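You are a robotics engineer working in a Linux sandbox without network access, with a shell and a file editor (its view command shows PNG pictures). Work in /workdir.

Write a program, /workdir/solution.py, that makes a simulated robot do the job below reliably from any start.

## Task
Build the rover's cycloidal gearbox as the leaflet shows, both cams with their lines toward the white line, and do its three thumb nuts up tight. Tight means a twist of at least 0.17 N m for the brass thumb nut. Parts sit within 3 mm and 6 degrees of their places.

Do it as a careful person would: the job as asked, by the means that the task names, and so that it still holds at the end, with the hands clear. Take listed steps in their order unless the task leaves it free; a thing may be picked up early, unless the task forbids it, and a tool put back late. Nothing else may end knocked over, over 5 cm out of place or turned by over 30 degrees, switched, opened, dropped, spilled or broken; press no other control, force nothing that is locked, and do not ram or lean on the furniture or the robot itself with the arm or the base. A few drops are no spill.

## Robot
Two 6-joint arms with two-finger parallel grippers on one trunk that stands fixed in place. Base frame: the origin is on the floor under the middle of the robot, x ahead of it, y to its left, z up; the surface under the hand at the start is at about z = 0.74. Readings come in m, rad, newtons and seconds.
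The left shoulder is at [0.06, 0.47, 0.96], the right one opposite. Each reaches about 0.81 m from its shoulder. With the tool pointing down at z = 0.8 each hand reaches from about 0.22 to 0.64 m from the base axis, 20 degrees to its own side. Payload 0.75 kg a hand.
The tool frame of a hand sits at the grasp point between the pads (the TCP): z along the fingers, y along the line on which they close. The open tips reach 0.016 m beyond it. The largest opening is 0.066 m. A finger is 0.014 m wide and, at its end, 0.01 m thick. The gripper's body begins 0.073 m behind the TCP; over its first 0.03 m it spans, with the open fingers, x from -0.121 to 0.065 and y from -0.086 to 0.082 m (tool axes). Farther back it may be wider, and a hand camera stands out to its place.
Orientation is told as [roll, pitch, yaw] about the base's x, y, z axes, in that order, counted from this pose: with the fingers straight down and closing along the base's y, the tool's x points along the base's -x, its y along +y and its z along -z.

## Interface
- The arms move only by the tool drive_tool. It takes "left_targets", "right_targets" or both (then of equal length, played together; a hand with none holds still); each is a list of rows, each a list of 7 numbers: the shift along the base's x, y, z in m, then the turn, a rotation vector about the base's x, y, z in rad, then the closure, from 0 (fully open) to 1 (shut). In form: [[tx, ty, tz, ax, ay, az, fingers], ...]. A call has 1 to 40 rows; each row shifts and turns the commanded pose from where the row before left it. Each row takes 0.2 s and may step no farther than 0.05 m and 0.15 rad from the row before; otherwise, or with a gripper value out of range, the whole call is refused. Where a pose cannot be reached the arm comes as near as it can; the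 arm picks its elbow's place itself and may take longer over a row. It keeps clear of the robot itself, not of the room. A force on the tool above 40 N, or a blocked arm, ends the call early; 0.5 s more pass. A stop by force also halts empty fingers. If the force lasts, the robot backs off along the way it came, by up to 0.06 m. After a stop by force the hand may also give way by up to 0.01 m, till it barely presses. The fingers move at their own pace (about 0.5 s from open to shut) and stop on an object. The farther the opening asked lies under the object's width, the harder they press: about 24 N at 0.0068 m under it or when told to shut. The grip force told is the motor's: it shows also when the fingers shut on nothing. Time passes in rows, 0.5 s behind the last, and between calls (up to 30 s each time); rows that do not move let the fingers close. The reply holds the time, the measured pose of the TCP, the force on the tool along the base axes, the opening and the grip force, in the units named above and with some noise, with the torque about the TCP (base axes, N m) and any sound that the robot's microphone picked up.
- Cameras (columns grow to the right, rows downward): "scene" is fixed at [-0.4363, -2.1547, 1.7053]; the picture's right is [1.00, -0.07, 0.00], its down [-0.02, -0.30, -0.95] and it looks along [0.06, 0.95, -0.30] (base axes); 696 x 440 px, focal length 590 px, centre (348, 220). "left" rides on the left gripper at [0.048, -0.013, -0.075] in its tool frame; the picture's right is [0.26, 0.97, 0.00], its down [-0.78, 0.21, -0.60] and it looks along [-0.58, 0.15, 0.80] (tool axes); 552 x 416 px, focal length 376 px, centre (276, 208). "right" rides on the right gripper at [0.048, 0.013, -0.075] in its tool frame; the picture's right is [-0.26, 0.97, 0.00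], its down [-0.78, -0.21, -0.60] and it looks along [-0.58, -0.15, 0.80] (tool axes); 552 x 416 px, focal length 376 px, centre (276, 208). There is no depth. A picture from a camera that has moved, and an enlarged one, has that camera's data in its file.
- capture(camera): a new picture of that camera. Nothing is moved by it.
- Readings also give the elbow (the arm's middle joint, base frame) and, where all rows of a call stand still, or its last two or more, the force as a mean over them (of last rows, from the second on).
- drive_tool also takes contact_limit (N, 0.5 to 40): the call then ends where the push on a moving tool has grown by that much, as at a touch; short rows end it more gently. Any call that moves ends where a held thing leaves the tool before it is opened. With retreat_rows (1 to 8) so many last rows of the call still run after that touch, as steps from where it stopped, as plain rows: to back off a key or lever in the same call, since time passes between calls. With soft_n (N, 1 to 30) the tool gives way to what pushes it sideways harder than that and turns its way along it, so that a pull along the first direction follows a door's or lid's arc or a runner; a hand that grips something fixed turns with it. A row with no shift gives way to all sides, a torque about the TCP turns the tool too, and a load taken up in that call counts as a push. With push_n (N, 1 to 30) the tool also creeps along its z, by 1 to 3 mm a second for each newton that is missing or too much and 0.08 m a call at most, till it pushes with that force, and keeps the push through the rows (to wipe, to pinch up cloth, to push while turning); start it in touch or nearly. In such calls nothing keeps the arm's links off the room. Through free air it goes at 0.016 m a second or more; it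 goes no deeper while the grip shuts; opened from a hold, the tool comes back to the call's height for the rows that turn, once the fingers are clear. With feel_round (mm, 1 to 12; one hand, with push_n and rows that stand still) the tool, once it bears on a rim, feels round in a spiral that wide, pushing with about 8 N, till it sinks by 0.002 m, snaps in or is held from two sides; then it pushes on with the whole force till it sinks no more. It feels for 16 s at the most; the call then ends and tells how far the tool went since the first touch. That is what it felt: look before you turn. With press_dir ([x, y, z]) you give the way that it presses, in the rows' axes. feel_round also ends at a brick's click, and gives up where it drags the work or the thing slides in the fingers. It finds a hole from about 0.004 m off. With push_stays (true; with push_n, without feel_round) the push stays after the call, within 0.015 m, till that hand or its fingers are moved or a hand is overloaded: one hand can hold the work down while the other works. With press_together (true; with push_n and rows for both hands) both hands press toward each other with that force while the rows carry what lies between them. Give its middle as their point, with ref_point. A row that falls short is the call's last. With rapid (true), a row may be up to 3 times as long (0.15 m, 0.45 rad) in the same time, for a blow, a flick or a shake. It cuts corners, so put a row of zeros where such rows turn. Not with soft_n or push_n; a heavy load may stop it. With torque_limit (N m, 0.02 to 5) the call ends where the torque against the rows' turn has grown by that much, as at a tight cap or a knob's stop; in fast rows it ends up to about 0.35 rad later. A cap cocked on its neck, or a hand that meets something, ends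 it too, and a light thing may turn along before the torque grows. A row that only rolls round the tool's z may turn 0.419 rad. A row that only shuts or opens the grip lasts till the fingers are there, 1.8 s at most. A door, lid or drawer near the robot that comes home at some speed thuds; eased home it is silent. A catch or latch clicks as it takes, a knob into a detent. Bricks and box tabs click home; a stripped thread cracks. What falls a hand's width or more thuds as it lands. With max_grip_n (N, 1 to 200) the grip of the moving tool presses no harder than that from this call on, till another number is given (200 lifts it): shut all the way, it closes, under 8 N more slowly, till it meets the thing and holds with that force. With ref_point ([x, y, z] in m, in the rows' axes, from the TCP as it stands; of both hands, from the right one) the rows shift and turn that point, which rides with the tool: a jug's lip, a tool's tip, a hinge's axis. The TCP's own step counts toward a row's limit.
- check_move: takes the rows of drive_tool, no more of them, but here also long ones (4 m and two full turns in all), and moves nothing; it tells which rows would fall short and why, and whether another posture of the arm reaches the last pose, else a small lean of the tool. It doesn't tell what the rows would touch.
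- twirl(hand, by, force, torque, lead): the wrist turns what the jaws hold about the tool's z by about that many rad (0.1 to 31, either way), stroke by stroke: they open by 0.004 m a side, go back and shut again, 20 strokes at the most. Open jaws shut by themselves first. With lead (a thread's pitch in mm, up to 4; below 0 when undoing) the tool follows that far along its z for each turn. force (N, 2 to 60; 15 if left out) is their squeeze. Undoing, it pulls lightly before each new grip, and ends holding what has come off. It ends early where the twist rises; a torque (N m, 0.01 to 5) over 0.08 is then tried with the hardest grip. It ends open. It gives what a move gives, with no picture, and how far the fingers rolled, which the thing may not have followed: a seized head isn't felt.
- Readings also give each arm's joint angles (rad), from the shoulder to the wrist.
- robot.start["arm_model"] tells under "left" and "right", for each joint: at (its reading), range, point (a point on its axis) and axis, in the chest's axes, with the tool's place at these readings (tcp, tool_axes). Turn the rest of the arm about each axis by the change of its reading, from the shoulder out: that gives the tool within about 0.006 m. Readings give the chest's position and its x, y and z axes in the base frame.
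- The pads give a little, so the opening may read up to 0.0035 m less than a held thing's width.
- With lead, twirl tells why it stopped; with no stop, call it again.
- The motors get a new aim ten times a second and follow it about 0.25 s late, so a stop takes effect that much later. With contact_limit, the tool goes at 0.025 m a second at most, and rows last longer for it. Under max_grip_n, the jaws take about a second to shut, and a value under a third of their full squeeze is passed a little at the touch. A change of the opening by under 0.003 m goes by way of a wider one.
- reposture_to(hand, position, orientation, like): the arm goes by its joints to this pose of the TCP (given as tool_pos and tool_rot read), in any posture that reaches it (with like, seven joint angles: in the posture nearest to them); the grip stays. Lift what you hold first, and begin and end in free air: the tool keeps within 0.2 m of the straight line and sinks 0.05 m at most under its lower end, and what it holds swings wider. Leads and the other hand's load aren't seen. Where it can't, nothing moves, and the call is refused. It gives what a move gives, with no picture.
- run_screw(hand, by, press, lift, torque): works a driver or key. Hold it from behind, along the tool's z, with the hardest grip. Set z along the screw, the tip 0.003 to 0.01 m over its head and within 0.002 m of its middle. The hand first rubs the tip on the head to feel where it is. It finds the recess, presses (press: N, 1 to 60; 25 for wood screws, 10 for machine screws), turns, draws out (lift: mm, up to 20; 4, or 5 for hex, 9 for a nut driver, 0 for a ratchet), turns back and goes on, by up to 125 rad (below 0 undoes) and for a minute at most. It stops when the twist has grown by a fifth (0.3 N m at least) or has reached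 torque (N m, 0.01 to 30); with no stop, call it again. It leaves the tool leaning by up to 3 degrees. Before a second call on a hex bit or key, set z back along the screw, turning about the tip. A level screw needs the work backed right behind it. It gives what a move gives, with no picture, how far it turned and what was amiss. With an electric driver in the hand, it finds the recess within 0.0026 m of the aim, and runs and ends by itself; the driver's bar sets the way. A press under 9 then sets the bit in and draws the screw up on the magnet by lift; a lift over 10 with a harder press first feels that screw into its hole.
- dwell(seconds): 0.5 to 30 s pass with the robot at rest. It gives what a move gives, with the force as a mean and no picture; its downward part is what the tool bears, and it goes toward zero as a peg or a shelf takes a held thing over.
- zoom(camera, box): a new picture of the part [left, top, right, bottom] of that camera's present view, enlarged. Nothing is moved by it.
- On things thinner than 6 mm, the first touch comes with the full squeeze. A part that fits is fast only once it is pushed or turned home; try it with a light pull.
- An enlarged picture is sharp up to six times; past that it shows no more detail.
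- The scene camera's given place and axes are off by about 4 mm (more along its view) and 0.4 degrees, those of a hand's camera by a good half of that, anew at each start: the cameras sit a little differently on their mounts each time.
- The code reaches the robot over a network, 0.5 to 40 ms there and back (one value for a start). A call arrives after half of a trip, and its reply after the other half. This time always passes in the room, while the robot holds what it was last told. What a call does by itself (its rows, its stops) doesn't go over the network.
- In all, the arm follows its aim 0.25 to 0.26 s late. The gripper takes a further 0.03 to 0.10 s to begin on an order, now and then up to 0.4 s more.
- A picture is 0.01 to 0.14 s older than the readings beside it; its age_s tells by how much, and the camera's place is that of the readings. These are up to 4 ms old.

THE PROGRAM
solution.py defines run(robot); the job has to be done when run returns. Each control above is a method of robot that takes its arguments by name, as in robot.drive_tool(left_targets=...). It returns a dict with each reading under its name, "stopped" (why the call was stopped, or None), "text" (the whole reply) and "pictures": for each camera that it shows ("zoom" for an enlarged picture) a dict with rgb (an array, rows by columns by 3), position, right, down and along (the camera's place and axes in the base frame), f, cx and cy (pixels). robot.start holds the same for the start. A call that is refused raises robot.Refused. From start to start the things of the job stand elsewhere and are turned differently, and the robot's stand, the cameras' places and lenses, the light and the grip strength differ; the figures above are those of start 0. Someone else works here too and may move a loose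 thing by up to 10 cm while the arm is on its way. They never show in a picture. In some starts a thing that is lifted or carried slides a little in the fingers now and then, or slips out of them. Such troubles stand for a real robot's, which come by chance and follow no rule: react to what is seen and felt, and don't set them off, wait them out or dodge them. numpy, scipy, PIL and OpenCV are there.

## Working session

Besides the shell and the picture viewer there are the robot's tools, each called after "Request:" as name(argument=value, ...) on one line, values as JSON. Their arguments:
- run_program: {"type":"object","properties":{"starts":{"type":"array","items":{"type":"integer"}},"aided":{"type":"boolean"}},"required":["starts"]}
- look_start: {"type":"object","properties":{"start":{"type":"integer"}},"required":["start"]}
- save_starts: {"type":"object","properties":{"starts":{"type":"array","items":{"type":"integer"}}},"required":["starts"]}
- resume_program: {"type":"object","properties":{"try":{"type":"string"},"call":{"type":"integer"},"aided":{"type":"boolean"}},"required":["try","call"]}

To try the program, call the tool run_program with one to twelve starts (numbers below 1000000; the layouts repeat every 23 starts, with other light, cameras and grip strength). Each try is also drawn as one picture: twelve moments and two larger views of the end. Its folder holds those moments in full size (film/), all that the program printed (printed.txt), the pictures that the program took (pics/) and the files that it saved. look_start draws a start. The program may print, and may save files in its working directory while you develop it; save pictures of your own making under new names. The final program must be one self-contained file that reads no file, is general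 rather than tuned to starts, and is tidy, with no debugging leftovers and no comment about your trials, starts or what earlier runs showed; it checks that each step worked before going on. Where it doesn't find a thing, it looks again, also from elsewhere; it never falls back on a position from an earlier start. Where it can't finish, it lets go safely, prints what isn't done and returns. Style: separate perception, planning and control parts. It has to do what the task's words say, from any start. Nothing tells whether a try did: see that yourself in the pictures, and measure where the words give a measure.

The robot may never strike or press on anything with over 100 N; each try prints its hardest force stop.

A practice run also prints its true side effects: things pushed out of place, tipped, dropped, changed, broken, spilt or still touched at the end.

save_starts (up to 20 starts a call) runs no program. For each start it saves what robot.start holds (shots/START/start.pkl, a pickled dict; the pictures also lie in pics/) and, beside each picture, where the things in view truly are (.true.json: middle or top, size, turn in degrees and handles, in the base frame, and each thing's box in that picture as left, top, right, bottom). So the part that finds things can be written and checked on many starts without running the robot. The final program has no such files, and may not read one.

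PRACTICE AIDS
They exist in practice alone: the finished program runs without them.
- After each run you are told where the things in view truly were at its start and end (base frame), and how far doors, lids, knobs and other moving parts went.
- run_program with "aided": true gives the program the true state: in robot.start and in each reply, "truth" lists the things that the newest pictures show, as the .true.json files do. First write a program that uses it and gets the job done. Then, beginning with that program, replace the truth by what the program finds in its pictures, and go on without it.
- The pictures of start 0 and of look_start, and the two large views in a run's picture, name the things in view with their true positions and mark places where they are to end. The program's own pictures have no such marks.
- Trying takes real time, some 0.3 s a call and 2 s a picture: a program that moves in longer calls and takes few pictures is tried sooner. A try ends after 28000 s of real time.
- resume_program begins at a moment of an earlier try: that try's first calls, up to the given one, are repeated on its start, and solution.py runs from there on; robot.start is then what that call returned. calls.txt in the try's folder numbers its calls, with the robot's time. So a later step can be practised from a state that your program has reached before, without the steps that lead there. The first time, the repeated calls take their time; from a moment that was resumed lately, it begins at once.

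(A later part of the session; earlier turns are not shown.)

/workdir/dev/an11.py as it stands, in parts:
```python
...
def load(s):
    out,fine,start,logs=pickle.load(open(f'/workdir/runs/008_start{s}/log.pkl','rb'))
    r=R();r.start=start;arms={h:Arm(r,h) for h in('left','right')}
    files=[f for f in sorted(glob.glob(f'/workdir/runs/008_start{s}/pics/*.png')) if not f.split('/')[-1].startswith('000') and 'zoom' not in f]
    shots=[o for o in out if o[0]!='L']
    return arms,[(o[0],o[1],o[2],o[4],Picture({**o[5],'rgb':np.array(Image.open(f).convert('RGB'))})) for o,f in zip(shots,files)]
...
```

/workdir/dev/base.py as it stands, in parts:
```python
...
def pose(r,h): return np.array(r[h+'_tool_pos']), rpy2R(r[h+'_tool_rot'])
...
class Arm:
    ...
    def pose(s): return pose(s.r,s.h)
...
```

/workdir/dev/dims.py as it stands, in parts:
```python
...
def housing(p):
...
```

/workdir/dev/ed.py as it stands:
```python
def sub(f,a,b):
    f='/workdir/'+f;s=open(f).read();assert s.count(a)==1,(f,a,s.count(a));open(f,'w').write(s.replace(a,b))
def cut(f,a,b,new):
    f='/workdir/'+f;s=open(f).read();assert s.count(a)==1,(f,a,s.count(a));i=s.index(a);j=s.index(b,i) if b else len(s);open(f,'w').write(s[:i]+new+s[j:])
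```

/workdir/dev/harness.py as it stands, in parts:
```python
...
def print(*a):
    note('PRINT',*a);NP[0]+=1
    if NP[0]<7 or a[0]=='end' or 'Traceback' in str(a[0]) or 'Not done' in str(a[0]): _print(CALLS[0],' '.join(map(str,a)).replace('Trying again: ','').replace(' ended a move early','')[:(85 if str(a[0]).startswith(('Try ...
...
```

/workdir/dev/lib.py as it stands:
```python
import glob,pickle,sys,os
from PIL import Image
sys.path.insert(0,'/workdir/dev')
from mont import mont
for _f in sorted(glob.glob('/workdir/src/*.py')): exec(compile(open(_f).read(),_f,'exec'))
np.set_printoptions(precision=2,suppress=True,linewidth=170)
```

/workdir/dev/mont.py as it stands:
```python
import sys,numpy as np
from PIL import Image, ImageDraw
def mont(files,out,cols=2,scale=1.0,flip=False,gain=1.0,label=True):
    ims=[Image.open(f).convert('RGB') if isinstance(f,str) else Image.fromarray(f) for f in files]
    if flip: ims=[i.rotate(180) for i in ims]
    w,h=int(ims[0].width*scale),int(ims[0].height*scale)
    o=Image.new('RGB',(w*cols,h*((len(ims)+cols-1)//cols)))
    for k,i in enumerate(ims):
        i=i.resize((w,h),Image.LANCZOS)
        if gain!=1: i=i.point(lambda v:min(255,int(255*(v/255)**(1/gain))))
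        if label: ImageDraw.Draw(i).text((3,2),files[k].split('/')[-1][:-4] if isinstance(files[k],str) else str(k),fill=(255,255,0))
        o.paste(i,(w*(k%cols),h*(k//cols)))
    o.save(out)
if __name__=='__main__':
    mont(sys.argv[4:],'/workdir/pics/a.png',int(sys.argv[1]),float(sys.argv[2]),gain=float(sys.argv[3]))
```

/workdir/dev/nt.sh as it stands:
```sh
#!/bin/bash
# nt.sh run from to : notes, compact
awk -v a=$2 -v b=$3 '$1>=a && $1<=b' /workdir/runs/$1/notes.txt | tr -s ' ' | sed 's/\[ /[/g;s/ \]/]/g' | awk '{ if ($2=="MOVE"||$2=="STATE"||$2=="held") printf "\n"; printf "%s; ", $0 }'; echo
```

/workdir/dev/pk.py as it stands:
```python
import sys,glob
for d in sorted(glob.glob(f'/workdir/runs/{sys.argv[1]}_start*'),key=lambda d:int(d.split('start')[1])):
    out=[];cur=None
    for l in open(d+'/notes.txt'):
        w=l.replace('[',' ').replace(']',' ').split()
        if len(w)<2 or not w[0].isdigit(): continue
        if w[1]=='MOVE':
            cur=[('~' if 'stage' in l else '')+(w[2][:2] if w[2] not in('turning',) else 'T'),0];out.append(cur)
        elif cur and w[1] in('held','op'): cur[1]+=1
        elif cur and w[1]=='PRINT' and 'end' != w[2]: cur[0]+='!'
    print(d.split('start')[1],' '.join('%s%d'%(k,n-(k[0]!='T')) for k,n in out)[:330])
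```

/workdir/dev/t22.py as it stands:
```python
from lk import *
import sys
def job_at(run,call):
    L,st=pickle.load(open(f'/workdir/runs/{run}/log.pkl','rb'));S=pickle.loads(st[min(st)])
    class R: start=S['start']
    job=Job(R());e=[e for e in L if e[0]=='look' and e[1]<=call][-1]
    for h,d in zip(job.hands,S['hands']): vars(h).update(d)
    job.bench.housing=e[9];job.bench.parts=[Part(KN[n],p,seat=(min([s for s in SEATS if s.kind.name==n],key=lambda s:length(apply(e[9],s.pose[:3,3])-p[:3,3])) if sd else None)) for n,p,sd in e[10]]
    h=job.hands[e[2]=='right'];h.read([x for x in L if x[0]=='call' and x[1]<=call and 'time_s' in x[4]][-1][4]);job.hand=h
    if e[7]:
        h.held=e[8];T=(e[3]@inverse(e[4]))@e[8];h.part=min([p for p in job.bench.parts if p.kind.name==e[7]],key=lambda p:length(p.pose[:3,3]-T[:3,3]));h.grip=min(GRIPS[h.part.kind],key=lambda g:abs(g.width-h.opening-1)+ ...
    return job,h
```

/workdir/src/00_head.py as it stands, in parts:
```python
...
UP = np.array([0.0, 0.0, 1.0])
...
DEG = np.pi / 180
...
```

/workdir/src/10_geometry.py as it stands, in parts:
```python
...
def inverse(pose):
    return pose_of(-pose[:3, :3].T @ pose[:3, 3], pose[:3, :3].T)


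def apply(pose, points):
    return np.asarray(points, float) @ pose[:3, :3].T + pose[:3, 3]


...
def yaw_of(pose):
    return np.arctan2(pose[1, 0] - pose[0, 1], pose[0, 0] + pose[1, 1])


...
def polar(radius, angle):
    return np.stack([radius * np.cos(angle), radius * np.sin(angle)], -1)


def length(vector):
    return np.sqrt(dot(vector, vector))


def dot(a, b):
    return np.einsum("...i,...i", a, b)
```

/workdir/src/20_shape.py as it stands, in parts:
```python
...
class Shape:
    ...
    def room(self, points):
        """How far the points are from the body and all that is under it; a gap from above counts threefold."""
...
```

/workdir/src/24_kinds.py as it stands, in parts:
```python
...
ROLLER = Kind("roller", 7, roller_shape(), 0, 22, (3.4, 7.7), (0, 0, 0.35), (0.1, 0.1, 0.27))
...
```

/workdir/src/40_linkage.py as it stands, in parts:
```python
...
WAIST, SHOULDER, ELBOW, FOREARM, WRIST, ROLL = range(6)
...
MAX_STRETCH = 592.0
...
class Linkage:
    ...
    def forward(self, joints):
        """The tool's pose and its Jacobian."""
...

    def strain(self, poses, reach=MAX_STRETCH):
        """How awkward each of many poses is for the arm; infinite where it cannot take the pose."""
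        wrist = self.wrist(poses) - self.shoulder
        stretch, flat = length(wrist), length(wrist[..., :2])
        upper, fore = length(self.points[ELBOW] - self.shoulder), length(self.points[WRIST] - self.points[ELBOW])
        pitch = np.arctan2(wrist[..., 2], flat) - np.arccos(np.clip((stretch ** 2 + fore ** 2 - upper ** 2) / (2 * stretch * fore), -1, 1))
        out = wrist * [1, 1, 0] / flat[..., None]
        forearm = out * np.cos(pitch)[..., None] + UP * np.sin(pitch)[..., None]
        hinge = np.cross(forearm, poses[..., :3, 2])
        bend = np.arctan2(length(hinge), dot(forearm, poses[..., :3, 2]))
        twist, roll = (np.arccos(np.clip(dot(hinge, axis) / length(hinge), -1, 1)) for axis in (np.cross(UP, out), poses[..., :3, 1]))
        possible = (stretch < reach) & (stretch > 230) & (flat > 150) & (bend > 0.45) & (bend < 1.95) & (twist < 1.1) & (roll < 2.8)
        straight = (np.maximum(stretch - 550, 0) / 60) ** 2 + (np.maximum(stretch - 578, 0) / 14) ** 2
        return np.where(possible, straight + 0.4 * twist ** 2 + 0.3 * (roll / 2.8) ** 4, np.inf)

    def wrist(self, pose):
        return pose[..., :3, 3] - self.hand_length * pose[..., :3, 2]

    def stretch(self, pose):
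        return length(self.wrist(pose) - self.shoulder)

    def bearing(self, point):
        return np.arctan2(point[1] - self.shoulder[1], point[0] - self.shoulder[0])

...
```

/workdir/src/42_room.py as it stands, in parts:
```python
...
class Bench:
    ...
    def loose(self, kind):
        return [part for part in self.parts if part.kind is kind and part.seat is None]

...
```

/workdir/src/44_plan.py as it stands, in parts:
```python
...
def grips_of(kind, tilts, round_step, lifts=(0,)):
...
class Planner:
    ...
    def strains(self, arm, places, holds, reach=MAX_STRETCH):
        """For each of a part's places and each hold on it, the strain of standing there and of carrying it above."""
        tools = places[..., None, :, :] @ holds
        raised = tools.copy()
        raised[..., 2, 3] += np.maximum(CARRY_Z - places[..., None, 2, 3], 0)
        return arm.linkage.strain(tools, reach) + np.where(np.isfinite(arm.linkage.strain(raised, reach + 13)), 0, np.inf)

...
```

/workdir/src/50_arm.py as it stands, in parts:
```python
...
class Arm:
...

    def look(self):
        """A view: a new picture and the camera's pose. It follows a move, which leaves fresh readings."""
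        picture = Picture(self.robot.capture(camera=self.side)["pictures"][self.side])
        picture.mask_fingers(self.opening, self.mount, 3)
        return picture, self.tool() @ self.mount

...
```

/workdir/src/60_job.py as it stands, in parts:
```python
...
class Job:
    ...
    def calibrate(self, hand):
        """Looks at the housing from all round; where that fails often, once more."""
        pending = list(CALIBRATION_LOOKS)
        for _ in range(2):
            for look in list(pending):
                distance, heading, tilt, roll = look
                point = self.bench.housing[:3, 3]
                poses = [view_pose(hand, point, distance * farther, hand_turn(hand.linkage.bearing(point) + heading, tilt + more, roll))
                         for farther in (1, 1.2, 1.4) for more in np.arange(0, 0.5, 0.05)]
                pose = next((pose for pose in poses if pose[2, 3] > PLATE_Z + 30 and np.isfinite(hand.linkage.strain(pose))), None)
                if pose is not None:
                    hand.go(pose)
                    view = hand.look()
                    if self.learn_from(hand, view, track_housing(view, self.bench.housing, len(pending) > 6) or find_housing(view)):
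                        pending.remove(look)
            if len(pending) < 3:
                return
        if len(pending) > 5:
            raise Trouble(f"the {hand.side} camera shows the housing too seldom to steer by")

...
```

```bash
cd /workdir; python dev/pk.py 038; dev/nt.sh 038_start3 440 540 | cut -c1-330; sed -n 455,470p runs/038_start3/calls.txt | cut -c1-200
```

```text
0 go2 ba2 ~or!0 ~or1 or3 re2 ba1 bl4 ro4 ro1 ro1 ro1 ro1 ro1 ro1 ou2 co1 th4 T!1
1 ~go1 go2 ba1 ~or1 or2 re2 ba1 bl2 ro1 ro1 ro1 ro1 ro1 ro1 ro1 ou1 co1 th2 T!1
3 ~go1 go2 ba!-1 ba1 ~ba0 ~or1 or3 re2 ~ba1 ba1 bl2 ro1 ro1 ~ro1 ro2 ~ro1 ro1 ~ro1 ro1 ~ro1 ro2 ~ro-1 ~ro!-1 ~ro-1 ~ro!-1 ~ro-1 ~ro!-1 ~ro-1 ~ro!-1 ~ro-1 ~ro!-1 ~ro-1 ~ro!-1 ~ro-1 ~ro!-1 ~ro-1 ~ro!-1 ~ro-1 ~ro!-1 ~ro-1 ~ro-1 ~ro-1 ~ro!-1 ~ro-1 ~ro!-1 ~ro-1 ~ro!-1 ~ro-1 ~ro!!-1
4 go2 ba1 or2 ~re1 re2 ba1 bl2 ro1 ro1 ro1 ro1 ro1 ro1 ro2 ou1 co1 th2 T!1
5 go2 ba1 or3 re3 ba1 bl-1 ~bl1 bl3 ro1 ro1 ro1 ro1 ro2 ro1 ro1 ou1 co1 th1 T!1
7 ~go1 go2 ba1 ~or1 or!-1 ~or1 or3 re3 ba1 bl!0 bl!-1 bl!-1 bl!-1 bl!-1 bl!-1 ~bl!-1 ~bl!-1 ~bl!-1 ~bl!-1 ~bl!-1 ~bl!-1 ~bl!-1 ~bl!!-1
8 go!-1 go2 ba2 ~or1 or2 re3 ba1 bl2 ro2 ~ro1 ro1 ro1 ~ro1 ro1 ro1 ~ro1 ro1 ro1 ou2 co1 th1 T!1
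9 go2 ba1 or7 ~re1 re2 ba3 ~bl1 bl!0 bl2 ro1 ro1 ro2 ro1 ro1 ro1 ro1 ou1 ~co1 co1 th1 T!1
10 go3 ba2 ~or1 or2 ~re1 re2 ba3 bl3 ro1 ro3 ro1 ro1 ro3 ro1 ro1 ~ou1 ou2 co1 th2 T!1
11 go2 ba1 or3 ~re1 re3 ba1 bl3 ro1 ro1 ro1 ro1 ro1 ro1 ro1 ou1 co1 th2 T!1
440 locate 0.85 374 [-0.68 -0.73 -0.01] 0.1; 441 inch [-0.71 -0.23 -0.24] [-0.75 0.52 0.04]; 443 opening 0.00 14.40 32.80; 
444 held 0.84 270 [-1.21 -0.13 0.22] [0.17 -0.44 -0.32]; 
446 held 0.83 270 [0.17 -0.14 -0.] [0.37 0.46 -0.03]; 446 housing [0.78 0.53 -0.27] [0.05 -0.06 -0.29]; 447 inch [1.14 0.23 1.85] [-0.14 -0.45 -0.]; 448 inch [-0.3 0.13 1.51] [-0.13 -0. 0.12]; 449 inch [0.01 -0.17 -4.54] [-0.13 -0. 0.]; 
450 held 0.87 269 [-0.01 0.1 -0.14] [-0.23 -0.05 0.02]; 450 housing [0.44 0.38 -0.25] [-0.05 0.04 -0.05]; 451 inch [0.62 0.26 0.82] [-0.36 -0.08 0.01]; 452 inch [-0.9 -0.43 -2.05] [-0.26 0.38 0.04]; 455 sink [0.09 -0.06 -0.03]; 456 opening 18.50 18.80 0.10; 458 housing [-0.14 -0.15 -0.02] [-0.12 0.17 -0.]; 458 INSPECT roller 0.8
458 STATE 12; 
458 MOVE roller left tilt 57 cost 5.59 w 16.00 stage [597. -45.] t=928; 
458 MOVE roller left tilt 57 cost 5.59 w 16.00 stage [597. -45.] t=928; 461 locate 0.92 303 [-0.29 -1.07 0.23] 0.3; 463 PRINT Trying again: the left arm ended a move early: it fell short of a pose.; 
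465 MOVE roller left tilt 57 cost 8.57 w 16.00 stage [596. -46.] t=990; 
465 MOVE roller left tilt 57 cost 8.57 w 16.00 stage [596. -46.] t=990; 468 locate 0.90 322 [0.09 -0.84 0.25] 9.3; 469 PRINT Trying again: the left arm ended a move early: it fell short of a pose.; 
471 MOVE roller left tilt 57 cost 11.49 w 16.00 stage [596. -47.] t=1006; 
471 MOVE roller left tilt 57 cost 11.49 w 16.00 stage [596. -47.] t=1006; 474 locate 0.91 310 [0.19 0.18 0.26] -9.7; 475 PRINT Trying again: the left arm ended a move early: it fell short of a pose.; 
477 MOVE roller left tilt 57 cost 14.34 w 16.00 stage [597. -47.] t=1023; 
477 MOVE roller left tilt 57 cost 14.34 w 16.00 stage [597. -47.] t=1023; 480 locate 0.85 322 [0.01 0.03 0.42] 2.6; 481 PRINT Trying again: the left arm ended a move early: it fell short of a pose.; 
483 MOVE roller left tilt 57 cost 17.17 w 16.00 stage [597. -47.] t=1038; 
483 MOVE roller left tilt 57 cost 17.17 w 16.00 stage [597. -47.] t=1038; 486 locate 0.95 311 [-0.38 0.94 0.46] -11.0; 487 PRINT Trying again: the left arm ended a move early: it fell short of a pose.; 
489 MOVE roller left tilt 57 cost 20.14 w 16.00 stage [596. -46.] t=1056; 
489 MOVE roller left tilt 57 cost 20.14 w 16.00 stage [596. -46.] t=1056; 491 locate 0.94 302 [0.11 -0.45 0.32] 8.7; 492 PRINT Trying again: the left arm ended a move early: it fell short of a pose.; 
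494 MOVE roller left tilt 57 cost 23.03 w 16.00 stage [596. -46.] t=1070; 
494 MOVE roller left tilt 57 cost 23.03 w 16.00 stage [596. -46.] t=1070; 497 locate 0.86 309 [0.1 -0.33 0.23] -6.8; 498 PRINT Trying again: the left arm ended a move early: it fell short of a pose.; 
500 MOVE roller left tilt 57 cost 25.85 w 16.00 stage [596. -47.] t=1087; 
500 MOVE roller left tilt 57 cost 25.85 w 16.00 stage [596. -47.] t=1087; 503 locate 0.92 291 [-0.11 -0.25 0.03] -13.6; 504 PRINT Trying again: the left arm ended a move early: it fell short of a pose.; 
506 MOVE roller left tilt 57 cost 28.69 w 16.00 stage [596. -47.] t=1103; 
506 MOVE roller left tilt 57 cost 28.69 w 16.00 stage [596. -47.] t=1103; 509 locate 0.88 302 [0.77 -0.84 0.18] 0.6; 510 PRINT Trying again: the left arm ended a move early: it fell short of a pose.; 
512 MOVE roller left tilt 57 cost 31.20 w 16.00 stage [597. -48.] t=1121; 
512 MOVE roller left tilt 57 cost 31.20 w 16.00 stage [597. -48.] t=1121; 514 locate 0.93 292 [0.23 -0.11 0.] 4.2; 
514 MOVE roller left tilt 57 cost 31.86 w 16.00 stage [597. -48.] t=1129; 
514 MOVE roller left tilt 57 cost 31.86 w 16.00 stage [597. -48.] t=1129; 516 locate 0.87 322 [-0.78 1.06 0.44] 13.4; 517 PRINT Trying again: the left arm ended a move early: it fell short of a pose.; 
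519 MOVE roller left tilt 57 cost 34.40 w 16.00 stage [597. -47.] t=1145; 
519 MOVE roller left tilt 57 cost 34.40 w 16.00 stage [597. -47.] t=1145; 521 locate 0.96 321 [-0.29 0.85 0.3] 3.3; 522 PRINT Trying again: the left arm ended a move early: it fell short of a pose.; 
524 MOVE roller left tilt 57 cost 37.59 w 16.00 stage [596. -46.] t=1160; 
524 MOVE roller left tilt 57 cost 37.59 w 16.00 stage [596. -46.] t=1160; 527 locate 0.94 314 [0.09 -0.65 0.42] 15.5; 528 PRINT Trying again: the left arm ended a move early: it fell short of a pose.; 
530 MOVE roller left tilt 57 cost 40.25 w 16.00 stage [596. -47.] t=1176; 
530 MOVE roller left tilt 57 cost 40.25 w 16.00 stage [596. -47.] t=1176; 532 locate 0.93 322 [-0.22 0.23 0.34] -0.3; 533 PRINT Trying again: the left arm ended a move early: it fell short of a pose.; 535 PRINT Not done the roller could not be fitted; 
455 962.5 s drive_tool
456 963.4 s drive_tool
457 965.8 s drive_tool
458 965.8 s capture
459 978.2 s drive_tool
460 983.6 s drive_tool
461 983.7 s capture
462 984.8 s reposture_to
463 985.9 s drive_tool
464 986.7 s reposture_to
465 990.5 s drive_tool
466 998.0 s drive_tool
467 1000.6 s drive_tool
468 1000.6 s capture
469 1002.2 s drive_tool
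470 1003.0 s reposture_to
```

```bash
cd /workdir; dev/nt.sh 038_start7 235 300 | cut -c1-400; dev/nt.sh 038_start0 170 200 | cut -c1-400;  dev/nt.sh 038_start9 240 265 | cut -c1-400
```

```text
235 opening 0.00 23.40 32.60; 
236 held 0.96 412 [-0.15 0.23 0.16] [0.03 0. -0.01]; 
238 held 0.97 409 [0.09 -0.04 0.21] [-0.01 0.04 0.]; 238 housing [-0.07 0.22 -0.08] [0.04 -0.01 -0.01]; 239 inch [-0.01 0.07 -3.76] [0.12 0.05 -0.01]; 239 sink [-0.01 0.07 -0.01]; 241 opening 27.60 27.30 0.10; 243 housing [0.07 -0.03 -0.] [-0.02 -0.02 -0.04]; 243 INSPECT ball bearing 0.90 505 [-0.07 -0.12 -0.38] [-0.18 0.16 -3.3]; 
243 STATE 5; 
243 MOVE blue disc right tilt 6 cost 0.60 w 58.20 seat [259. -162.] t=528; 246 locate 0.97 860 [3.37 -2.12 -0.07] -0.2; 248 locate 0.97 853 [0. -0.05 0.07] 0.0; 250 inch [0.38 -0.99 -1.1] [-0.46 -0.3 0.13]; 251 opening 0.00 57.00 33.30; 
252 held 0.97 801 [-0.6 -0.17 -0.24] [-0.01 -0.22 -0.03]; 253 PRINT Trying again: the right arm ended a move early: stopped in row 9 (right hand): the held thing left the tool; the commanded pose is now the measured one.; 255 opening 0.00 0.00 25.80; 256 opening 6.00 6.10 0.00; 259 LOOKAT [305. -153. 740.]; 259 LOOKFOR blue disc [305.14 -152.52] blue disc [293.77 -185.51] False; 
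259 MOVE blue disc right tilt 6 cost 0.52 w 58.20 seat [294. -186.] t=586; 261 locate 0.41 861 [2.64 2.17 0.24] 3.4; 261 PRINT Trying again: the blue disc is no longer where it was seen.; 264 LOOKAT [294. -186. 740.]; 264 LOOKFOR blue disc [293.77 -185.51] blue disc [293.74 -185.86] False; 
264 MOVE blue disc right tilt 6 cost 0.61 w 58.20 seat [294. -186.] t=601; 267 locate 0.41 858 [2.39 -0.48 0.24] -2.2; 267 PRINT Trying again: the blue disc is no longer where it was seen.; 270 LOOKAT [294. -186. 740.]; 270 LOOKFOR blue disc [293.74 -185.86] blue disc [294.21 -185.97] False; 
270 MOVE blue disc right tilt 6 cost 1.27 w 58.20 seat [294. -186.] t=619; 272 locate 0.56 838 [-1.65 1.41 0.] 1.2; 275 locate 0.47 740 [0.36 0.45 0.02] 0.9; 275 PRINT Trying again: the blue disc is not where it was seen.; 
276 MOVE blue disc right tilt 0 cost 1.52 w 58.20 seat [293. -185.] t=639; 278 locate 0.35 827 [2.9 0.28 0.2] 2.4; 278 PRINT Trying again: the blue disc is no longer where it was seen.; 282 LOOKAT [293. -185. 740.]; 282 LOOKFOR blue disc [292.56 -184.57] blue disc [294.15 -185.54] False; 
282 MOVE blue disc right tilt -10 cost 2.80 w 58.20 seat [294. -186.] t=657; 284 locate 0.53 859 [-0.24 -0.31 0.19] -0.3; 284 PRINT Trying again: the blue disc is no longer where it was seen.; 287 LOOKAT [294. -186. 740.]; 287 LOOKFOR blue disc [294.15 -185.54] blue disc [293.88 -186.28] False; 
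287 MOVE blue disc right tilt 0 cost 3.04 w 64.20 stage [294. -186.] t=673; 289 locate 0.60 864 [-1.04 0.43 0.1] 0.1; 292 locate 0.46 857 [-1.19 -0.02 0.07] 0.1; 292 PRINT Trying again: the blue disc is not where it was seen.; 
293 MOVE blue disc right tilt 6 cost 3.40 w 58.20 stage [293. -186.] t=700; 296 locate 0.58 853 [-1.18 1.58 -0.] 1.1; 299 locate 0.49 771 [0.01 0.05 0.11] 0.2; 299 PRINT Trying again: the blue disc is not where it was seen.; 
300 MOVE blue disc right tilt 0 cost 3.42 w 58.20 stage [292. -184.] t=733; 
170 opening 27.60 27.70 0.10; 172 housing [0.28 0.06 0.37] [-0.06 -0.02 0.08]; 172 INSPECT ball bearing 0.96 421 [-0.06 0.09 -0.54] [-0.25 -0.35 -1.81]; 
172 STATE 2; 
172 MOVE orange disc left tilt 36 cost 3.60 w 58.20 stage [396. 296.] t=353; 176 locate 0.00 0 [0. -0. 0.] 0.0; 176 locate 0.98 763 [-0.22 -0.8 0.11] 0.3; 178 locate 0.97 746 [0.12 -0.06 0.28] -0.1; 179 inch [0.2 0.63 2.05] [-0.76 -0.52 -0.08]; 180 inch [1.16 0.1 1.22] [-0.77 -0.82 0.]; 181 opening 0.00 57.00 23.70; 
182 held 0.98 694 [0.12 -0.03 -0.01] [0.15 -0.08 0.05]; 183 PRINT Trying again: the left arm ended a move early: stopped in row 9 (left hand): the held thing left the tool; the commanded pose is now the measured one.; 185 opening 0.00 0.00 18.70; 186 opening 6.00 5.80 0.00; 189 LOOKAT [425. 271. 740.]; 189 LOOKFOR orange disc [425.48 271.13] orange disc [408.93 298.93] False; 
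189 MOVE orange disc left tilt 36 cost 3.60 w 58.20 stage [409. 299.] t=421; 191 locate 0.76 46 [-0.16 -4.32 0.] -5.6; 191 locate 0.98 763 [1.33 1.18 0.17] -0.2; 193 locate 0.99 752 [-0.39 -0.66 0.22] -0.1; 195 inch [-0.13 0.16 0.37] [-0.27 -0.14 0.16]; 196 opening 0.00 57.00 23.80; 
197 held 0.98 694 [-0.19 0.03 -0.36] [0.1 -0.34 -0.13]; 
199 held 0.96 695 [0.18 0.02 -0.09] [-0.04 0.11 -0.05]; 
240 opening 60.70 61.20 0.00; 
241 MOVE blue disc left tilt 18 cost 1.65 w 58.20 seat [363. -69.] t=443; 245 locate 0.99 748 [0.28 -0.72 -0.1] -0.1; 247 locate 0.99 716 [0.06 -0. -0.14] 0.0; 248 inch [1.17 -1.11 -0.87] [0.45 -0.47 0.14]; 249 opening 0.00 57.40 33.00; 
250 held 0.99 717 [-0.41 -0.07 -0.04] [-0.06 -0.08 -0.25]; 251 PRINT Trying again: the left arm ended a move early: stopped in row 9 (left hand): the held thing left the tool; the commanded pose is now the measured one.; 253 opening 0.00 0.00 26.00; 254 opening 6.00 6.00 0.00; 259 LOOKAT [427. -30. 740.]; 259 LOOKFOR blue disc [427.13 -30.03] blue disc [390.99 -108.24] False; 
259 MOVE blue disc left tilt 30 cost 3.11 w 58.20 seat [391. -108.] t=553; 262 locate 0.99 695 [-0.29 0.17 -0.27] -0.2; 264 locate 0.99 686 [0.09 -0.24 -0.17] -0.1; 
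```

```bash
cd /workdir; grep -l "left the tool" runs/*/notes.txt runs/*/printed.txt 2>/dev/null; for d in runs/*; do n=$(grep -c "MOVE.*disc" $d/notes.txt 2>/dev/null); [ -n "$n" ] && [ "$n" != 0 ] && echo -n "$(basename $d):$n "; done; echo; cat > dev/t23.py <<'E'
from lk import *
import sys
for run,c in (('038_start7',253),('038_start0',183),('038_start9',251)):
    L,st=pickle.load(open(f'/workdir/runs/{run}/log.pkl','rb'))
    for e in L:
        if e[0]=='call' and c-2<=e[1]<=c:
            k=e[3];o=e[4];rows=k.get('left_targets') or k.get('right_targets');side='left' if 'left_targets' in k else 'right'
            print(run,e[1],e[2],{a:b for a,b in k.items() if 'targets' not in a},o.get('time_s'),o.get(side+'_tool_pos'),o.get(side+'_gripper_width'),o.get(side+'_finger_force'))
            if e[1]==c:
                print(np.cumsum(np.array(rows)[:11,:3],0).T.round(3)*1000);print([l for l in o['text'].split('\n') if 'sound' in l.lower() or 'thud' in l or 'stopp' in l])
E
cd dev; python t23.py; cat lk.py
```

```text
runs/033_start0/notes.txt
runs/033_start1/notes.txt
runs/033_start2/notes.txt
runs/033_start4/notes.txt
runs/033_start5/notes.txt
runs/033_start6/notes.txt
runs/033_start8/notes.txt
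runs/033_start9/notes.txt
runs/038_start0/notes.txt
runs/038_start7/notes.txt
runs/038_start9/notes.txt
runs/027_start6/printed.txt
runs/028_start6/printed.txt
runs/029_start6/printed.txt
runs/030_start6/printed.txt
runs/033_start0/printed.txt
runs/033_start1/printed.txt
runs/033_start2/printed.txt
runs/033_start4/printed.txt
runs/033_start5/printed.txt
runs/033_start6/printed.txt
runs/033_start8/printed.txt
runs/033_start9/printed.txt
runs/038_start0/printed.txt
runs/038_start7/printed.txt
runs/038_start9/printed.txt
016_start6:1 016_start9:1 019_start6:2 024_start6:1 033_start0:3 033_start1:4 033_start2:5 033_start3:2 033_start4:2 033_start5:3 033_start6:2 033_start8:5 033_start9:3 038_start0:4 038_start1:3 038_start10:3 038_start11:2 038_start3:3 038_start4:2 038_start5:4 038_start7:18 038_start8:3 038_start9:4 
038_start7 251 drive_tool {'max_grip_n': 200} 575.7 [0.2702, -0.1724, 0.7573] 0.057 33.3
038_start7 252 capture {'camera': 'right'} None None None None
038_start7 253 drive_tool {} 578.2 [0.3052, -0.1551, 0.8755] 0.0 26.0
[[  3.   3.   3.   3.   3.  20.  36.  52.  69.  85. 101.]
 [  4.   3.   2.   1.   0.   8.  17.  26.  34.  42.  48.]
 [  6.  36.  67.  98. 128. 122. 124. 125. 125. 126. 126.]]
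['stopped in row 9 (right hand): the held thing left the tool; the commanded pose is now the measured one']
038_start0 181 drive_tool {'max_grip_n': 200} 411.8 [0.414, 0.293, 0.7577] 0.057 23.7
038_start0 182 capture {'camera': 'left'} None None None None
038_start0 183 drive_tool {} 414.1 [0.4266, 0.2627, 0.8739] 0.0 19.1
[[  -1.   -1.    1.    0.   -1.    7.   15.   21.   26.   29.   31.]
 [   1.    1.    0.   -0.   -1.  -23.  -47.  -72.  -99. -126. -155.]
 [   3.   33.   65.   96.  126.  119.  120.  121.  122.  123.  124.]]
['stopped in row 9 (left hand): the held thing left the tool; the commanded pose is now the measured one']
038_start9 249 drive_tool {'max_grip_n': 200} 542.3 [0.3677, -0.0806, 0.7596] 0.0574 33.0
038_start9 250 capture {'camera': 'left'} None None None None
038_start9 251 drive_tool {} 544.8 [0.428, -0.0321, 0.8764] 0.0 25.8
[[  1.   1.   0.  -1.  -1.  31.  58.  84. 108. 130. 129.]
 [ -4.  -3.  -1.  -0.   1.  25.  50.  75. 102. 130. 127.]
 [ 10.  41.  71. 101. 132. 126. 118. 115. 113. 110.  89.]]
['stopped in row 9 (left hand): the held thing left the tool; the commanded pose is now the measured one']
from lib import *
KN={k.name:k for k in KINDS}
def looks(run):
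    d=f'/workdir/runs/{run}';L,_=pickle.load(open(d+'/log.pkl','rb'));E=[e for e in L if e[0]=='look']
    files=[f for f in sorted(glob.glob(d+'/pics/*.png'),key=lambda f:int(f.split('/')[-1].split('_')[0])) if not f.split('/')[-1].startswith('000')][-len(E):]
    return {e[1]:(e,f) for e,f in zip(E,files)}
def view_of(ef):
    e,f=ef;p=Picture({**e[6],'rgb':np.array(Image.open(f).convert('RGB'))});p.mask_fingers(e[5],e[4],3);return p,e[3]
def draw(view,items,zoom=1):
    p,c=view;im=cv2.resize((255*(p.rgb/255)**0.65).astype(np.uint8),None,fx=zoom,fy=zoom,interpolation=cv2.INTER_CUBIC)
    for shape,pose in items:
        for u in Trace(shape,pose,p,c).at(pose)[0]: cv2.circle(im,tuple(int(round(x)) for x in (u+.5)*zoom-.5),0,(255,0,255),-1)
    return im
```

```bash
cd /workdir; for d in runs/033_start* ; do awk -v d=$(basename $d) '$2=="MOVE"{m=$3" "$4" "$5" "$6" "$7} /left the tool/{match($0,/row [0-9]+/); print d,$1,m,substr($0,RSTART,RLENGTH)}' $d/notes.txt; done | head -40; grep -h "left the tool" runs/02[789]_start6/printed.txt runs/030_start6/printed.txt | cut -c1-200 | head
```

```text
033_start0 668 thumb nut left tilt 12 row 12
033_start0 1101 turning left tilt 24 span row 2
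033_start1 536 turning right tilt 36 span row 10
033_start1 619 turning right tilt 36 span row 11
033_start1 648 turning right tilt 36 span row 11
033_start1 695 turning right tilt 36 span row 11
033_start1 706 turning right tilt 36 span row 12
033_start1 717 turning right tilt 36 span row 10
033_start1 734 turning right tilt 36 span row 10
033_start1 769 turning right tilt 36 span row 10
033_start1 796 turning right tilt 36 span row 12
033_start1 807 turning right tilt 36 span row 12
033_start1 993 turning right tilt 36 span row 12
033_start1 1225 turning right tilt 36 span row 7
033_start2 667 turning right tilt 0 span row 11
033_start2 692 turning right tilt 0 span row 12
033_start2 716 turning right tilt 0 span row 9
033_start2 731 turning right tilt 0 span row 6
033_start2 754 turning right tilt 0 span row 7
033_start2 767 turning right tilt 0 span row 10
033_start2 812 turning right tilt 0 span row 8
033_start2 836 turning right tilt 0 span row 4
033_start2 848 turning right tilt 0 span row 9
033_start2 870 turning right tilt 0 span row 9
033_start2 892 turning right tilt 0 span row 7
033_start2 917 turning right tilt 0 span row 9
033_start4 573 turning right tilt 12 span row 11
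033_start4 632 turning right tilt 12 span row 2
033_start4 664 turning right tilt 12 span row 5
033_start4 906 turning right tilt 12 span row 5
033_start4 1211 turning right tilt 12 span row 10
033_start4 1464 turning right tilt 12 span row 12
033_start4 1594 turning right tilt 12 span row 5
033_start4 1810 turning right tilt 12 span row 11
033_start4 1894 turning right tilt 12 span row 11
033_start4 2024 turning right tilt 12 span row 2
033_start5 547 turning right tilt 12 span row 7
033_start5 558 turning right tilt 12 span row 4
033_start5 640 turning right tilt 12 span row 9
033_start5 778 turning right tilt 12 span row 2
<run_path>.Trouble: the left arm was stopped: stopped in row 9 (left hand): the held thing left the tool; the commanded pose is now the measured one
228 z7.2 F18: [ 0.3 -0.6 -0.5]; 257 z6.4 F18: [ 0.5 -0.5  0.9]; 284 z5.4 F17: [ 1.  -0.7  2.9]; 308 z4.7 F18: [ 0.4 -0.4  2.7]; 331 z3.9 F16: [ 0.  -0.1  2.5]; 359 z3.0 F18: [ 0.4 -0.2  2.1]; 387 z2.2
<run_path>.Stopped: the left arm was stopped: stopped in row 5 (left hand): the held thing left the tool; the commanded pose is now the measured one
4.5 0.13 0.08 turned 1.47 -0.13 [18.6 -2.8  2.9] ['stopped in row 14 (left hand): the held thing left the tool; the commanded ']
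```

```bash
cd /workdir/dev; cat > t23.py <<'E'
from t22 import *
run='038_start3'
L,st=pickle.load(open(f'/workdir/runs/{run}/log.pkl','rb'))
for e in L:
    if e[0]=='call' and 459<=e[1]<=469 and e[2]!='capture':
        k=e[3];o=e[4];rows=k.get('left_targets')
        print(e[1],e[2],o.get('left_tool_pos'),o.get('left_tool_rot'),o.get('left_joint angles'),o.get('left_force'))
        if e[1] in(463,): print(np.array(rows).round(4));print(o['text'][:700])
job,h=job_at(run,461)
print(h.offsets,h.linkage.limits.T)
for e in L:
    if e[0]=='follow' and 459<=e[1]<=469: print(e[1],[round(h.linkage.stretch(h.linkage.forward(q)[0])) for q in e[3][-3:]],e[3][-1].round(2))
print(job.bench.housing[:3,3],[(p.kind.name,p.pose[:2,3].round()) for p in job.bench.parts if p.seat is None])
E
python t23.py
```

```text
459 drive_tool [0.2877, 0.4491, 1.0312] [0.052, 0.019, -0.059] [0.136, -0.412, 0.0, 2.077, -0.051, 1.501, 0.079] [-1.1, -0.3, 0.0]
460 drive_tool [0.578, -0.0265, 0.7832] [0.124, -0.961, -1.304] [0.654, 1.155, 0.0, 0.864, 1.105, 0.457, -1.447] [8.8, -6.8, -2.7]
462 reposture_to [0.5779, -0.0263, 0.783] [0.126, -0.962, -1.307] [0.654, 1.155, 0.0, 0.864, 1.101, 0.457, -1.447] [0.2, -0.1, -0.8]
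463 drive_tool [0.5822, -0.0383, 0.7762] [0.122, -0.955, -1.302] [0.667, 1.227, 0.0, 0.733, 0.983, 0.478, -1.309] [-13.2, 10.2, 5.7]
[[-0.   -0.   -0.    0.   -0.   -0.    0.62]
 [ 0.   -0.01 -0.    0.    0.    0.    0.62]
 [ 0.   -0.01 -0.    0.    0.    0.    0.62]
 [ 0.    0.    0.    0.    0.    0.    0.62]
 [ 0.    0.    0.    0.    0.    0.    0.62]
 [ 0.    0.    0.   -0.   -0.    0.01  0.62]]
time_s: 985.9
left_tool_pos: [0.5822, -0.0383, 0.7762]
left_tool_rot: [0.122, -0.955, -1.302]
left_force: [-13.2, 10.2, 5.7]
left_wrist_torque: [0.03, -0.08, -0.01]
left_gripper_width: 0.0247
left_finger_force: 0.1
left_joint angles: [0.667, 1.227, 0.0, 0.733, 0.983, 0.478, -1.309]
left_elbow: [0.2983, 0.2821, 1.0064]
left hand out of reach, approached as far as the arm can: row 3 (row 3: joint 2 at its end (1 is at the shoulder); short by 0.004 m and 0.0 rad)
right_tool_pos: [0.296, -0.436, 1.0318]
right_tool_rot: [0.014, -0.045, -0.019]
right_force: [-0.2, -0.5, 0.1]
right_wrist_torque: [0.05, -0.08, 0.03]
right_gripper_width: 0.0188
right_finger_force: 0.0
right_joint angles: [0.138, -0.4
464 reposture_to [0.5825, -0.0386, 0.7765] [0.121, -0.956, -1.3] [0.667, 1.229, 0.0, 0.73, 0.979, 0.48, -1.304] [0.8, -1.6, 0.5]
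465 drive_tool [0.5846, -0.038, 0.8643] [0.131, -0.944, -1.302] [0.668, 1.061, 0.0, 0.756, 0.763, 0.565, -1.063] [6.5, -3.9, -3.1]
466 drive_tool [0.586, -0.0376, 0.8677] [0.138, -0.941, -1.304] [0.668, 1.061, 0.0, 0.747, 0.742, 0.571, -1.044] [4.7, -2.4, -0.4]
467 drive_tool [0.5758, -0.028, 0.7832] [0.115, -0.956, -1.304] [0.656, 1.155, 0.0, 0.86, 1.086, 0.466, -1.426] [-2.9, 2.3, 1.2]
469 drive_tool [0.5821, -0.0376, 0.7755] [0.115, -0.956, -1.298] [0.665, 1.229, 0.0, 0.733, 0.99, 0.483, -1.314] [-12.9, 9.7, 5.7]
[-0.01 -0.01  0.    0.05 -0.03  0.05] [[-3.05 -1.82  0.03 -3.05 -1.83 -3.05]
 [ 3.05  1.22  3.11  3.05  2.2   3.05]]
459 [378, 361, 356] [ 0.13 -0.42  2.08  0.    1.48  0.13]
460 [571, 572, 573] [ 0.65  1.15  0.86  1.15  0.44 -1.38]
465 [580, 581, 581] [ 0.66  1.04  0.77  0.82  0.54 -1.02]
466 [582] [ 0.66  1.05  0.76  0.8   0.54 -1.  ]
467 [571, 573, 573] [ 0.65  1.15  0.86  1.14  0.44 -1.38]
[ 498.78 -105.83  796.  ] [('cover', array([ 551., -415.])), ('thumb nut', array([ 653., -130.])), ('thumb nut', array([ 342., -245.])), ('thumb nut', array([ 496., -212.])), ('output hub', array([342., -33.])), ('roller', array([597., -45.]))]
```

View /workdir/runs/038_start3/film.png

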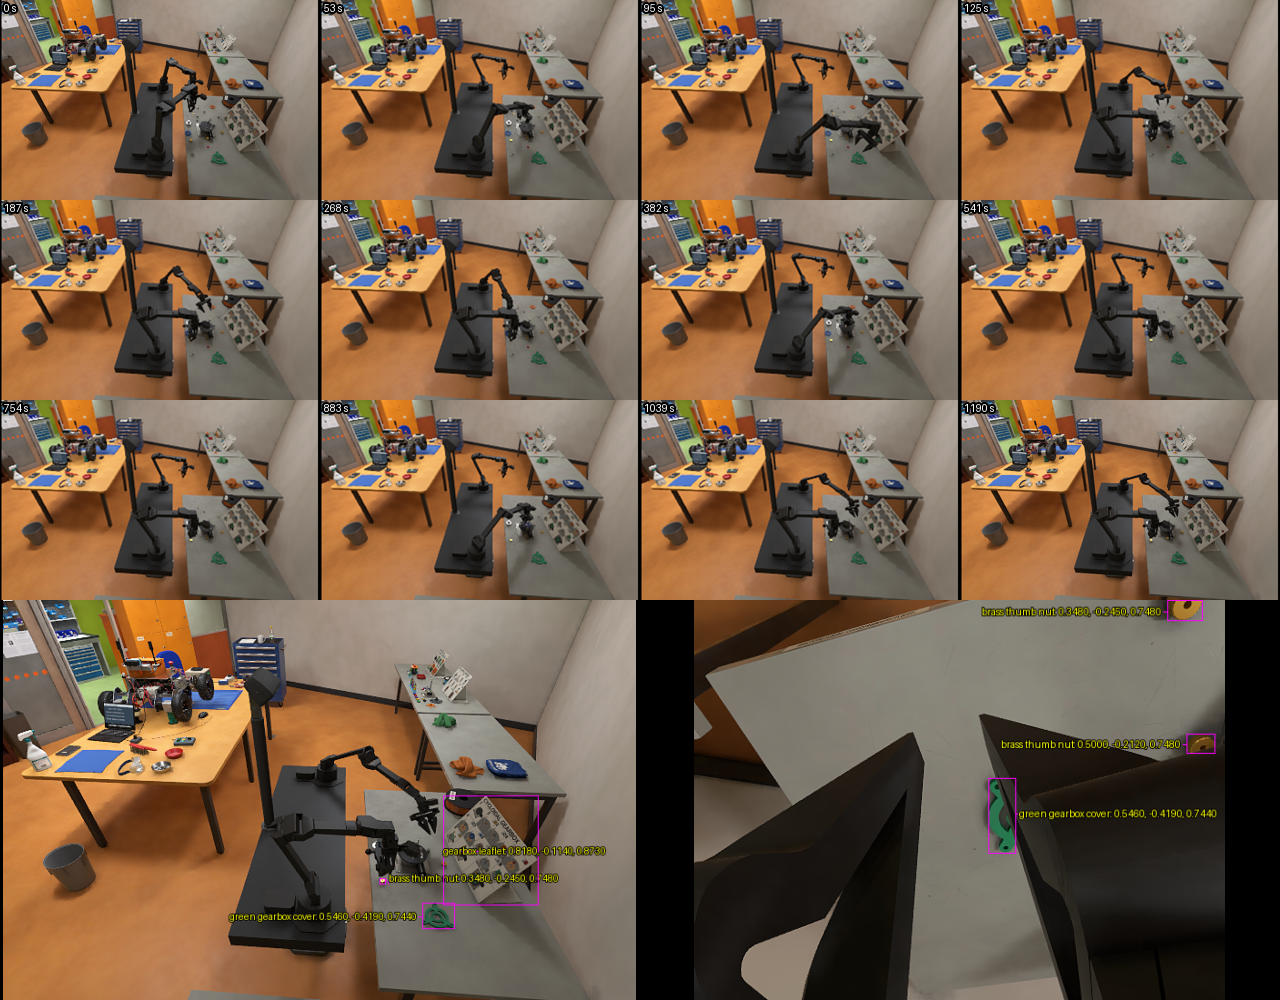

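```bash
cd /workdir/dev; cat t9.py lib.py ed.py; cat layouts.py | head -30
```

```text
from sv import *
KN={k.name:k for k in KINDS}
for s in map(int,sys.argv[1:]):
    _,_,arms=load(s,());parts,H=pickle.load(open(f'lay{s}.pkl','rb'));b=Bench();b.housing=H;b.parts=[Part(KN[n],P) for n,P in parts if P[0,3]-H[0,3]<240];pl=Planner(list(arms.values()),b);t0=time.time();txt=''
    for seat in SEATS:
        txt+=' '+seat.kind.name[:3]
        if not b.loose(seat.kind): b.parts.append(Part(seat.kind,pose_of((300,0,740))))
        for k in range(3):
            try: m=pl.next_move(seat)
            except Trouble as e: txt+='!!';m=None;break
            tilt=np.arcsin(m.grip.pose[2,0])/DEG
            txt+='%s%s%d/%.1f'%('>' if k else ':',m.arm.side[0],round(-tilt),m.cost)
            m.arm.part,m.arm.grip,m.arm.held=m.part,m.grip,inverse(m.grip.pose);m.arm.tip=lambda:m.grip.tip;assert pl.still_good(m)
            m.part.pose=pl.placing(m.arm,pl.release_places(seat) if m.places is None else m.places);m.part.staged=True
            if m.places is None: break
        p=m.part if m else b.loose(seat.kind)[0];p.pose=H@seat.pose;p.seat=seat
        if seat.thread:
            a,f,sp=pl.turning(p);txt+='[%s%d:%d]'%(a.side[0],round(np.arccos(-f[2,2])/DEG),round(sp/DEG))
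    print(s,np.round(H[:2,3],-1),'%.0fs'%(time.time()-t0),txt,flush=True)
import glob,pickle,sys,os
from PIL import Image
sys.path.insert(0,'/workdir/dev')
from mont import mont
for _f in sorted(glob.glob('/workdir/src/*.py')): exec(compile(open(_f).read(),_f,'exec'))
np.set_printoptions(precision=2,suppress=True,linewidth=170)
def sub(f,a,b):
    f='/workdir/'+f;s=open(f).read();assert s.count(a)==1,(f,a,s.count(a));open(f,'w').write(s.replace(a,b))
def cut(f,a,b,new):
    f='/workdir/'+f;s=open(f).read();assert s.count(a)==1,(f,a,s.count(a));i=s.index(a);j=s.index(b,i) if b else len(s);open(f,'w').write(s[:i]+new+s[j:])
import pickle, json, numpy as np
from PIL import Image, ImageDraw
o=Image.new('RGB',(4*330,3*400),'white'); dr=ImageDraw.Draw(o)
col={'ball bearing':'gray','orange lobed disc':'orange','red cam':'red','gold cam':'gold','blue lobed disc':'blue','white roller':'black','output hub':'purple','green gearbox cover':'green','brass thumb nut':'brown'}
for s in range(12):
    th={}
    for c in ('scene','left','right'):
        for t in json.load(open(f'shots/{s}/pics/000_{c}.true.json'))['things']: th[(t['name'],tuple(t['centre']))]=t
    print(s,len(th),[ (k,t['size'],t['yaw']) for k,t in th.items() if k[0] not in col])
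    d=pickle.load(open(f'shots/{s}/start.pkl','rb'))
    print('   ',d['left_tool_pos'],d['right_tool_pos'],d['chest position'],d['arm_model']['left']['point'][1], d['pictures']['left']['f'],d['pictures']['right']['f'], sorted({t['foot_top_z'][0] for t in th.values()}))
    ox,oy=(s%4)*330,(s//4)*400
    P=lambda x,y:(ox+165-y*300,oy+330-x*300)
    dr.text((ox+5,oy+5),str(s),fill='black')
    for sy in(-.47,.47):
        c=P(.06,sy); dr.ellipse([c[0]-181,c[1]-181,c[0]+181,c[1]+181],outline='lightblue')
    for k,t in th.items():
        c=P(*t['centre'][:2]); r=t['size'][0]*150
        dr.ellipse([c[0]-r,c[1]-r,c[0]+r,c[1]+r],outline=col.get(k[0],'cyan'),width=2)
o.save('pics/a.png')
o=Image.new('RGB',(4*368,6*277))
for s in range(12):
    d=pickle.load(open(f'shots/{s}/start.pkl','rb'))
    for j,c in enumerate(('left','right')):
        o.paste(Image.fromarray(np.ascontiguousarray(d['pictures'][c]['rgb'][::-1,::-1])).resize((368,277)),((s%2*2+j)*368,(s//2)*277))
o.save('pics/b.png')
```

```bash
cd /workdir/dev; cat > /tmp/e.py <<'E'
import sys;sys.path.insert(0,'/workdir/dev')
from ed import *
cut('src/40_linkage.py','    def strain(self','    def wrist(self','''    def strain(self, poses, reach, offsets):
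        """How awkward each of many poses is for the arm; infinite where it cannot take the pose."""
        wrist, elbow = self.wrist(poses) - self.shoulder, self.points[ELBOW] - self.shoulder
        stretch, flat = length(wrist), length(wrist[..., :2])
        upper, fore = length(elbow), length(self.points[WRIST] - self.points[ELBOW])
        lift, pitch = (np.arctan2(wrist[..., 2], flat) + sense * np.arccos(np.clip((stretch ** 2 + a ** 2 - b ** 2) / (2 * stretch * a), -1, 1))
                       for sense, a, b in ((1, upper, fore), (-1, fore, upper)))
        ahead = elbow[:2] @ polar(1, self.bearing(self.points[WRIST]))
        stoop = self.rest[SHOULDER] + np.arctan2(elbow[2], ahead) - lift - offsets[SHOULDER] - self.limits[SHOULDER, 1]
        out = wrist * [1, 1, 0] / flat[..., None]
        forearm = out * np.cos(pitch)[..., None] + UP * np.sin(pitch)[..., None]
        hinge = np.cross(forearm, poses[..., :3, 2])
        bend = np.arctan2(length(hinge), dot(forearm, poses[..., :3, 2]))
        twist, roll = (np.arccos(np.clip(dot(hinge, axis) / length(hinge), -1, 1)) for axis in (np.cross(UP, out), poses[..., :3, 1]))
        possible = (stretch < reach) & (stretch > 230) & (flat > 150) & (stoop < -0.02)
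        possible &= (bend > 0.45) & (bend < 1.95) & (twist < 1.1) & (roll < 2.8)
        straight = (np.maximum(stretch - 550, 0) / 60) ** 2 + (np.maximum(stretch - 578, 0) / 14) ** 2
        return np.where(possible, straight + 0.4 * twist ** 2 + 0.3 * (roll / 2.8) ** 4, np.inf)

''')
sub('src/50_arm.py','''    def look(self):''','''    def strain(self, poses, reach=MAX_STRETCH):
        return self.linkage.strain(poses, reach, self.offsets)

    def look(self):''')
E
python /tmp/e.py; cd ..; sed -i 's/arm\.linkage\.strain(/arm.strain(/g; s/hand\.linkage\.strain(/hand.strain(/g' src/44_plan.py src/60_job.py; grep -n "strain(" src/* | cut -c1-150; cd dev; cat sv.py | head -30; cat > t23.py <<'E'
from t22 import *
job,h=job_at('038_start3',461)
part=job.bench.loose(ROLLER)[0]
print(yaw_of(job.bench.housing)/DEG, apply(inverse(job.bench.housing),part.pose[:3,3]))
for q in (1.15,1.18,1.2,1.22):
    print(q,h.strain(h.linkage.forward(np.array([0.65,q,0.86,0.5,0.8,-1.])+h.offsets)[0]))
grips=grips_of(ROLLER,np.arange(-66,72,3)*DEG,5,(0,1.5,3,4.5))
holds=np.array([g.pose for g in grips])
for stack in (1,0):
  if not stack: job.bench.parts=[p for p in job.bench.parts if p.seat is None]
  for a in job.hands:
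    s=job.planner.strains(a,part.pose,holds);ok=np.isfinite(s)
    print(a.side,ok.sum())
    if ok.any():
        r=job.bench.room(part.pose@holds[ok],25,part,part.pose[0,3]+16)
        for k in np.argsort(-r)[:4]:
            g=grips[np.nonzero(ok)[0][k]];print('  room %.2f strain %.1f tilt %d head %d tip %.1f'%(r[k],s[ok][k],-np.arcsin(g.pose[2,0])/DEG,np.arctan2(g.pose[1,1],g.pose[0,1])/DEG-90,g.tip))
E
python t23.py
```

```text
src/40_linkage.py:66:    def strain(self, poses, reach, offsets):
src/44_plan.py:106:        return arm.strain(tools, reach) + np.where(np.isfinite(arm.strain(raised, reach + 13)), 0, np.inf)
src/44_plan.py:211:            possible = (arm.strain(tools, MAX_STRETCH - 6) < 1.2) & (self.bench.room(tools, NUT_OPENING, nut, slack=2) > 1)
src/44_plan.py:234:    costs = arm.strain(poses) + steepness * np.arccos(sights[:, 2] / length(sights)) ** 2 + 2 * (length(sights) / distance - 1)
src/50_arm.py:44:    def strain(self, poses, reach=MAX_STRETCH):
src/50_arm.py:45:        return self.linkage.strain(poses, reach, self.offsets)
src/60_job.py:69:                pose = next((pose for pose in poses if pose[2, 3] > PLATE_Z + 30 and np.isfinite(hand.strain(pose))), None)
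from lib import *
import json,time
class R: pass
def load(s,tags=('survey',)):
    d=f'/workdir/runs/014_start{s}';out,values,start=pickle.load(open(d+'/log.pkl','rb'));r=R();r.start=start
    arms={h:Arm(r,h) for h in('left','right')}
    for n,a in enumerate(arms.values()): a.offsets=values[12*n:][:6];a.mount=nudged(a.given_mount,values[12*n+6:][:6])
    files=[f for f in sorted(glob.glob(d+'/pics/*.png')) if not f.split('/')[-1].startswith('000')];views=[]
    for (tag,side,q,w,meta),f in zip(out,files):
        if tag in tags:
            a=arms[side];a.joints=q;p=Picture({**meta,'rgb':np.array(Image.open(f).convert('RGB'))});p.mask_fingers(w,a.mount,3);views.append((p,a.tool()@a.mount))
    return views,pose_of((*values[24:26],PLATE_Z),yaw=values[26]),arms
def truth(s):
    th={}
    for c in('scene','left','right'):
        for t in json.load(open(f'/workdir/shots/{s}/pics/000_{c}.true.json'))['things']: th[(t['name'],tuple(t['centre']))]=t
    return [(k[0],np.array(k[1])*1000,t['yaw']) for k,t in th.items()]
def ortho(views,z=748,cell=1.):
    x,y=np.meshgrid(np.arange(900,150,-cell),np.arange(620,-620,-cell),indexing='ij');P=np.dstack([x,y,np.full_like(x,z)]);best=np.zeros(x.shape);im=np.zeros(x.shape+(3,),np.uint8);n=np.zeros(x.shape)
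    for p,c in views:
        L=apply(inverse(c),P);u=p.project(L);ok=p.shows(u)&(L[...,2]>20);q=ok/length(L);m=q>best;im[m]=p.colours(u)[m];best[m]=q[m];n+=ok&(length(L)<450)
    return im,n
if __name__=='__main__':
    ims=[]
    for s in map(int,sys.argv[1:]):
        v,H,_=load(s);im,n=ortho(v);im[n==0]//=3;ims.append(im)
    mont(ims,'/workdir/pics/a.png',1,label=False)
-90.65355991525165 [-61.8   97.14 -56.  ]
1.15 0.26724134948804273
1.18 0.2672417590534554
1.2 0.26724203383281786
1.22 inf
left 0
right 590
  room 0.00 strain 0.2 tilt 36 head 15 tip 15.5
  room 0.00 strain 0.1 tilt 33 head 45 tip 15.5
  room 0.00 strain 0.2 tilt 33 head 50 tip 15.5
  room 0.00 strain 0.2 tilt 33 head 54 tip 15.5
left 0
right 590
  room 0.33 strain 1.3 tilt 29 head 15 tip 17.0
  room 0.24 strain 0.5 tilt 29 head 25 tip 17.0
  room 0.21 strain 1.2 tilt 29 head 15 tip 15.5
  room 0.17 strain 0.9 tilt 33 head 10 tip 17.0
```

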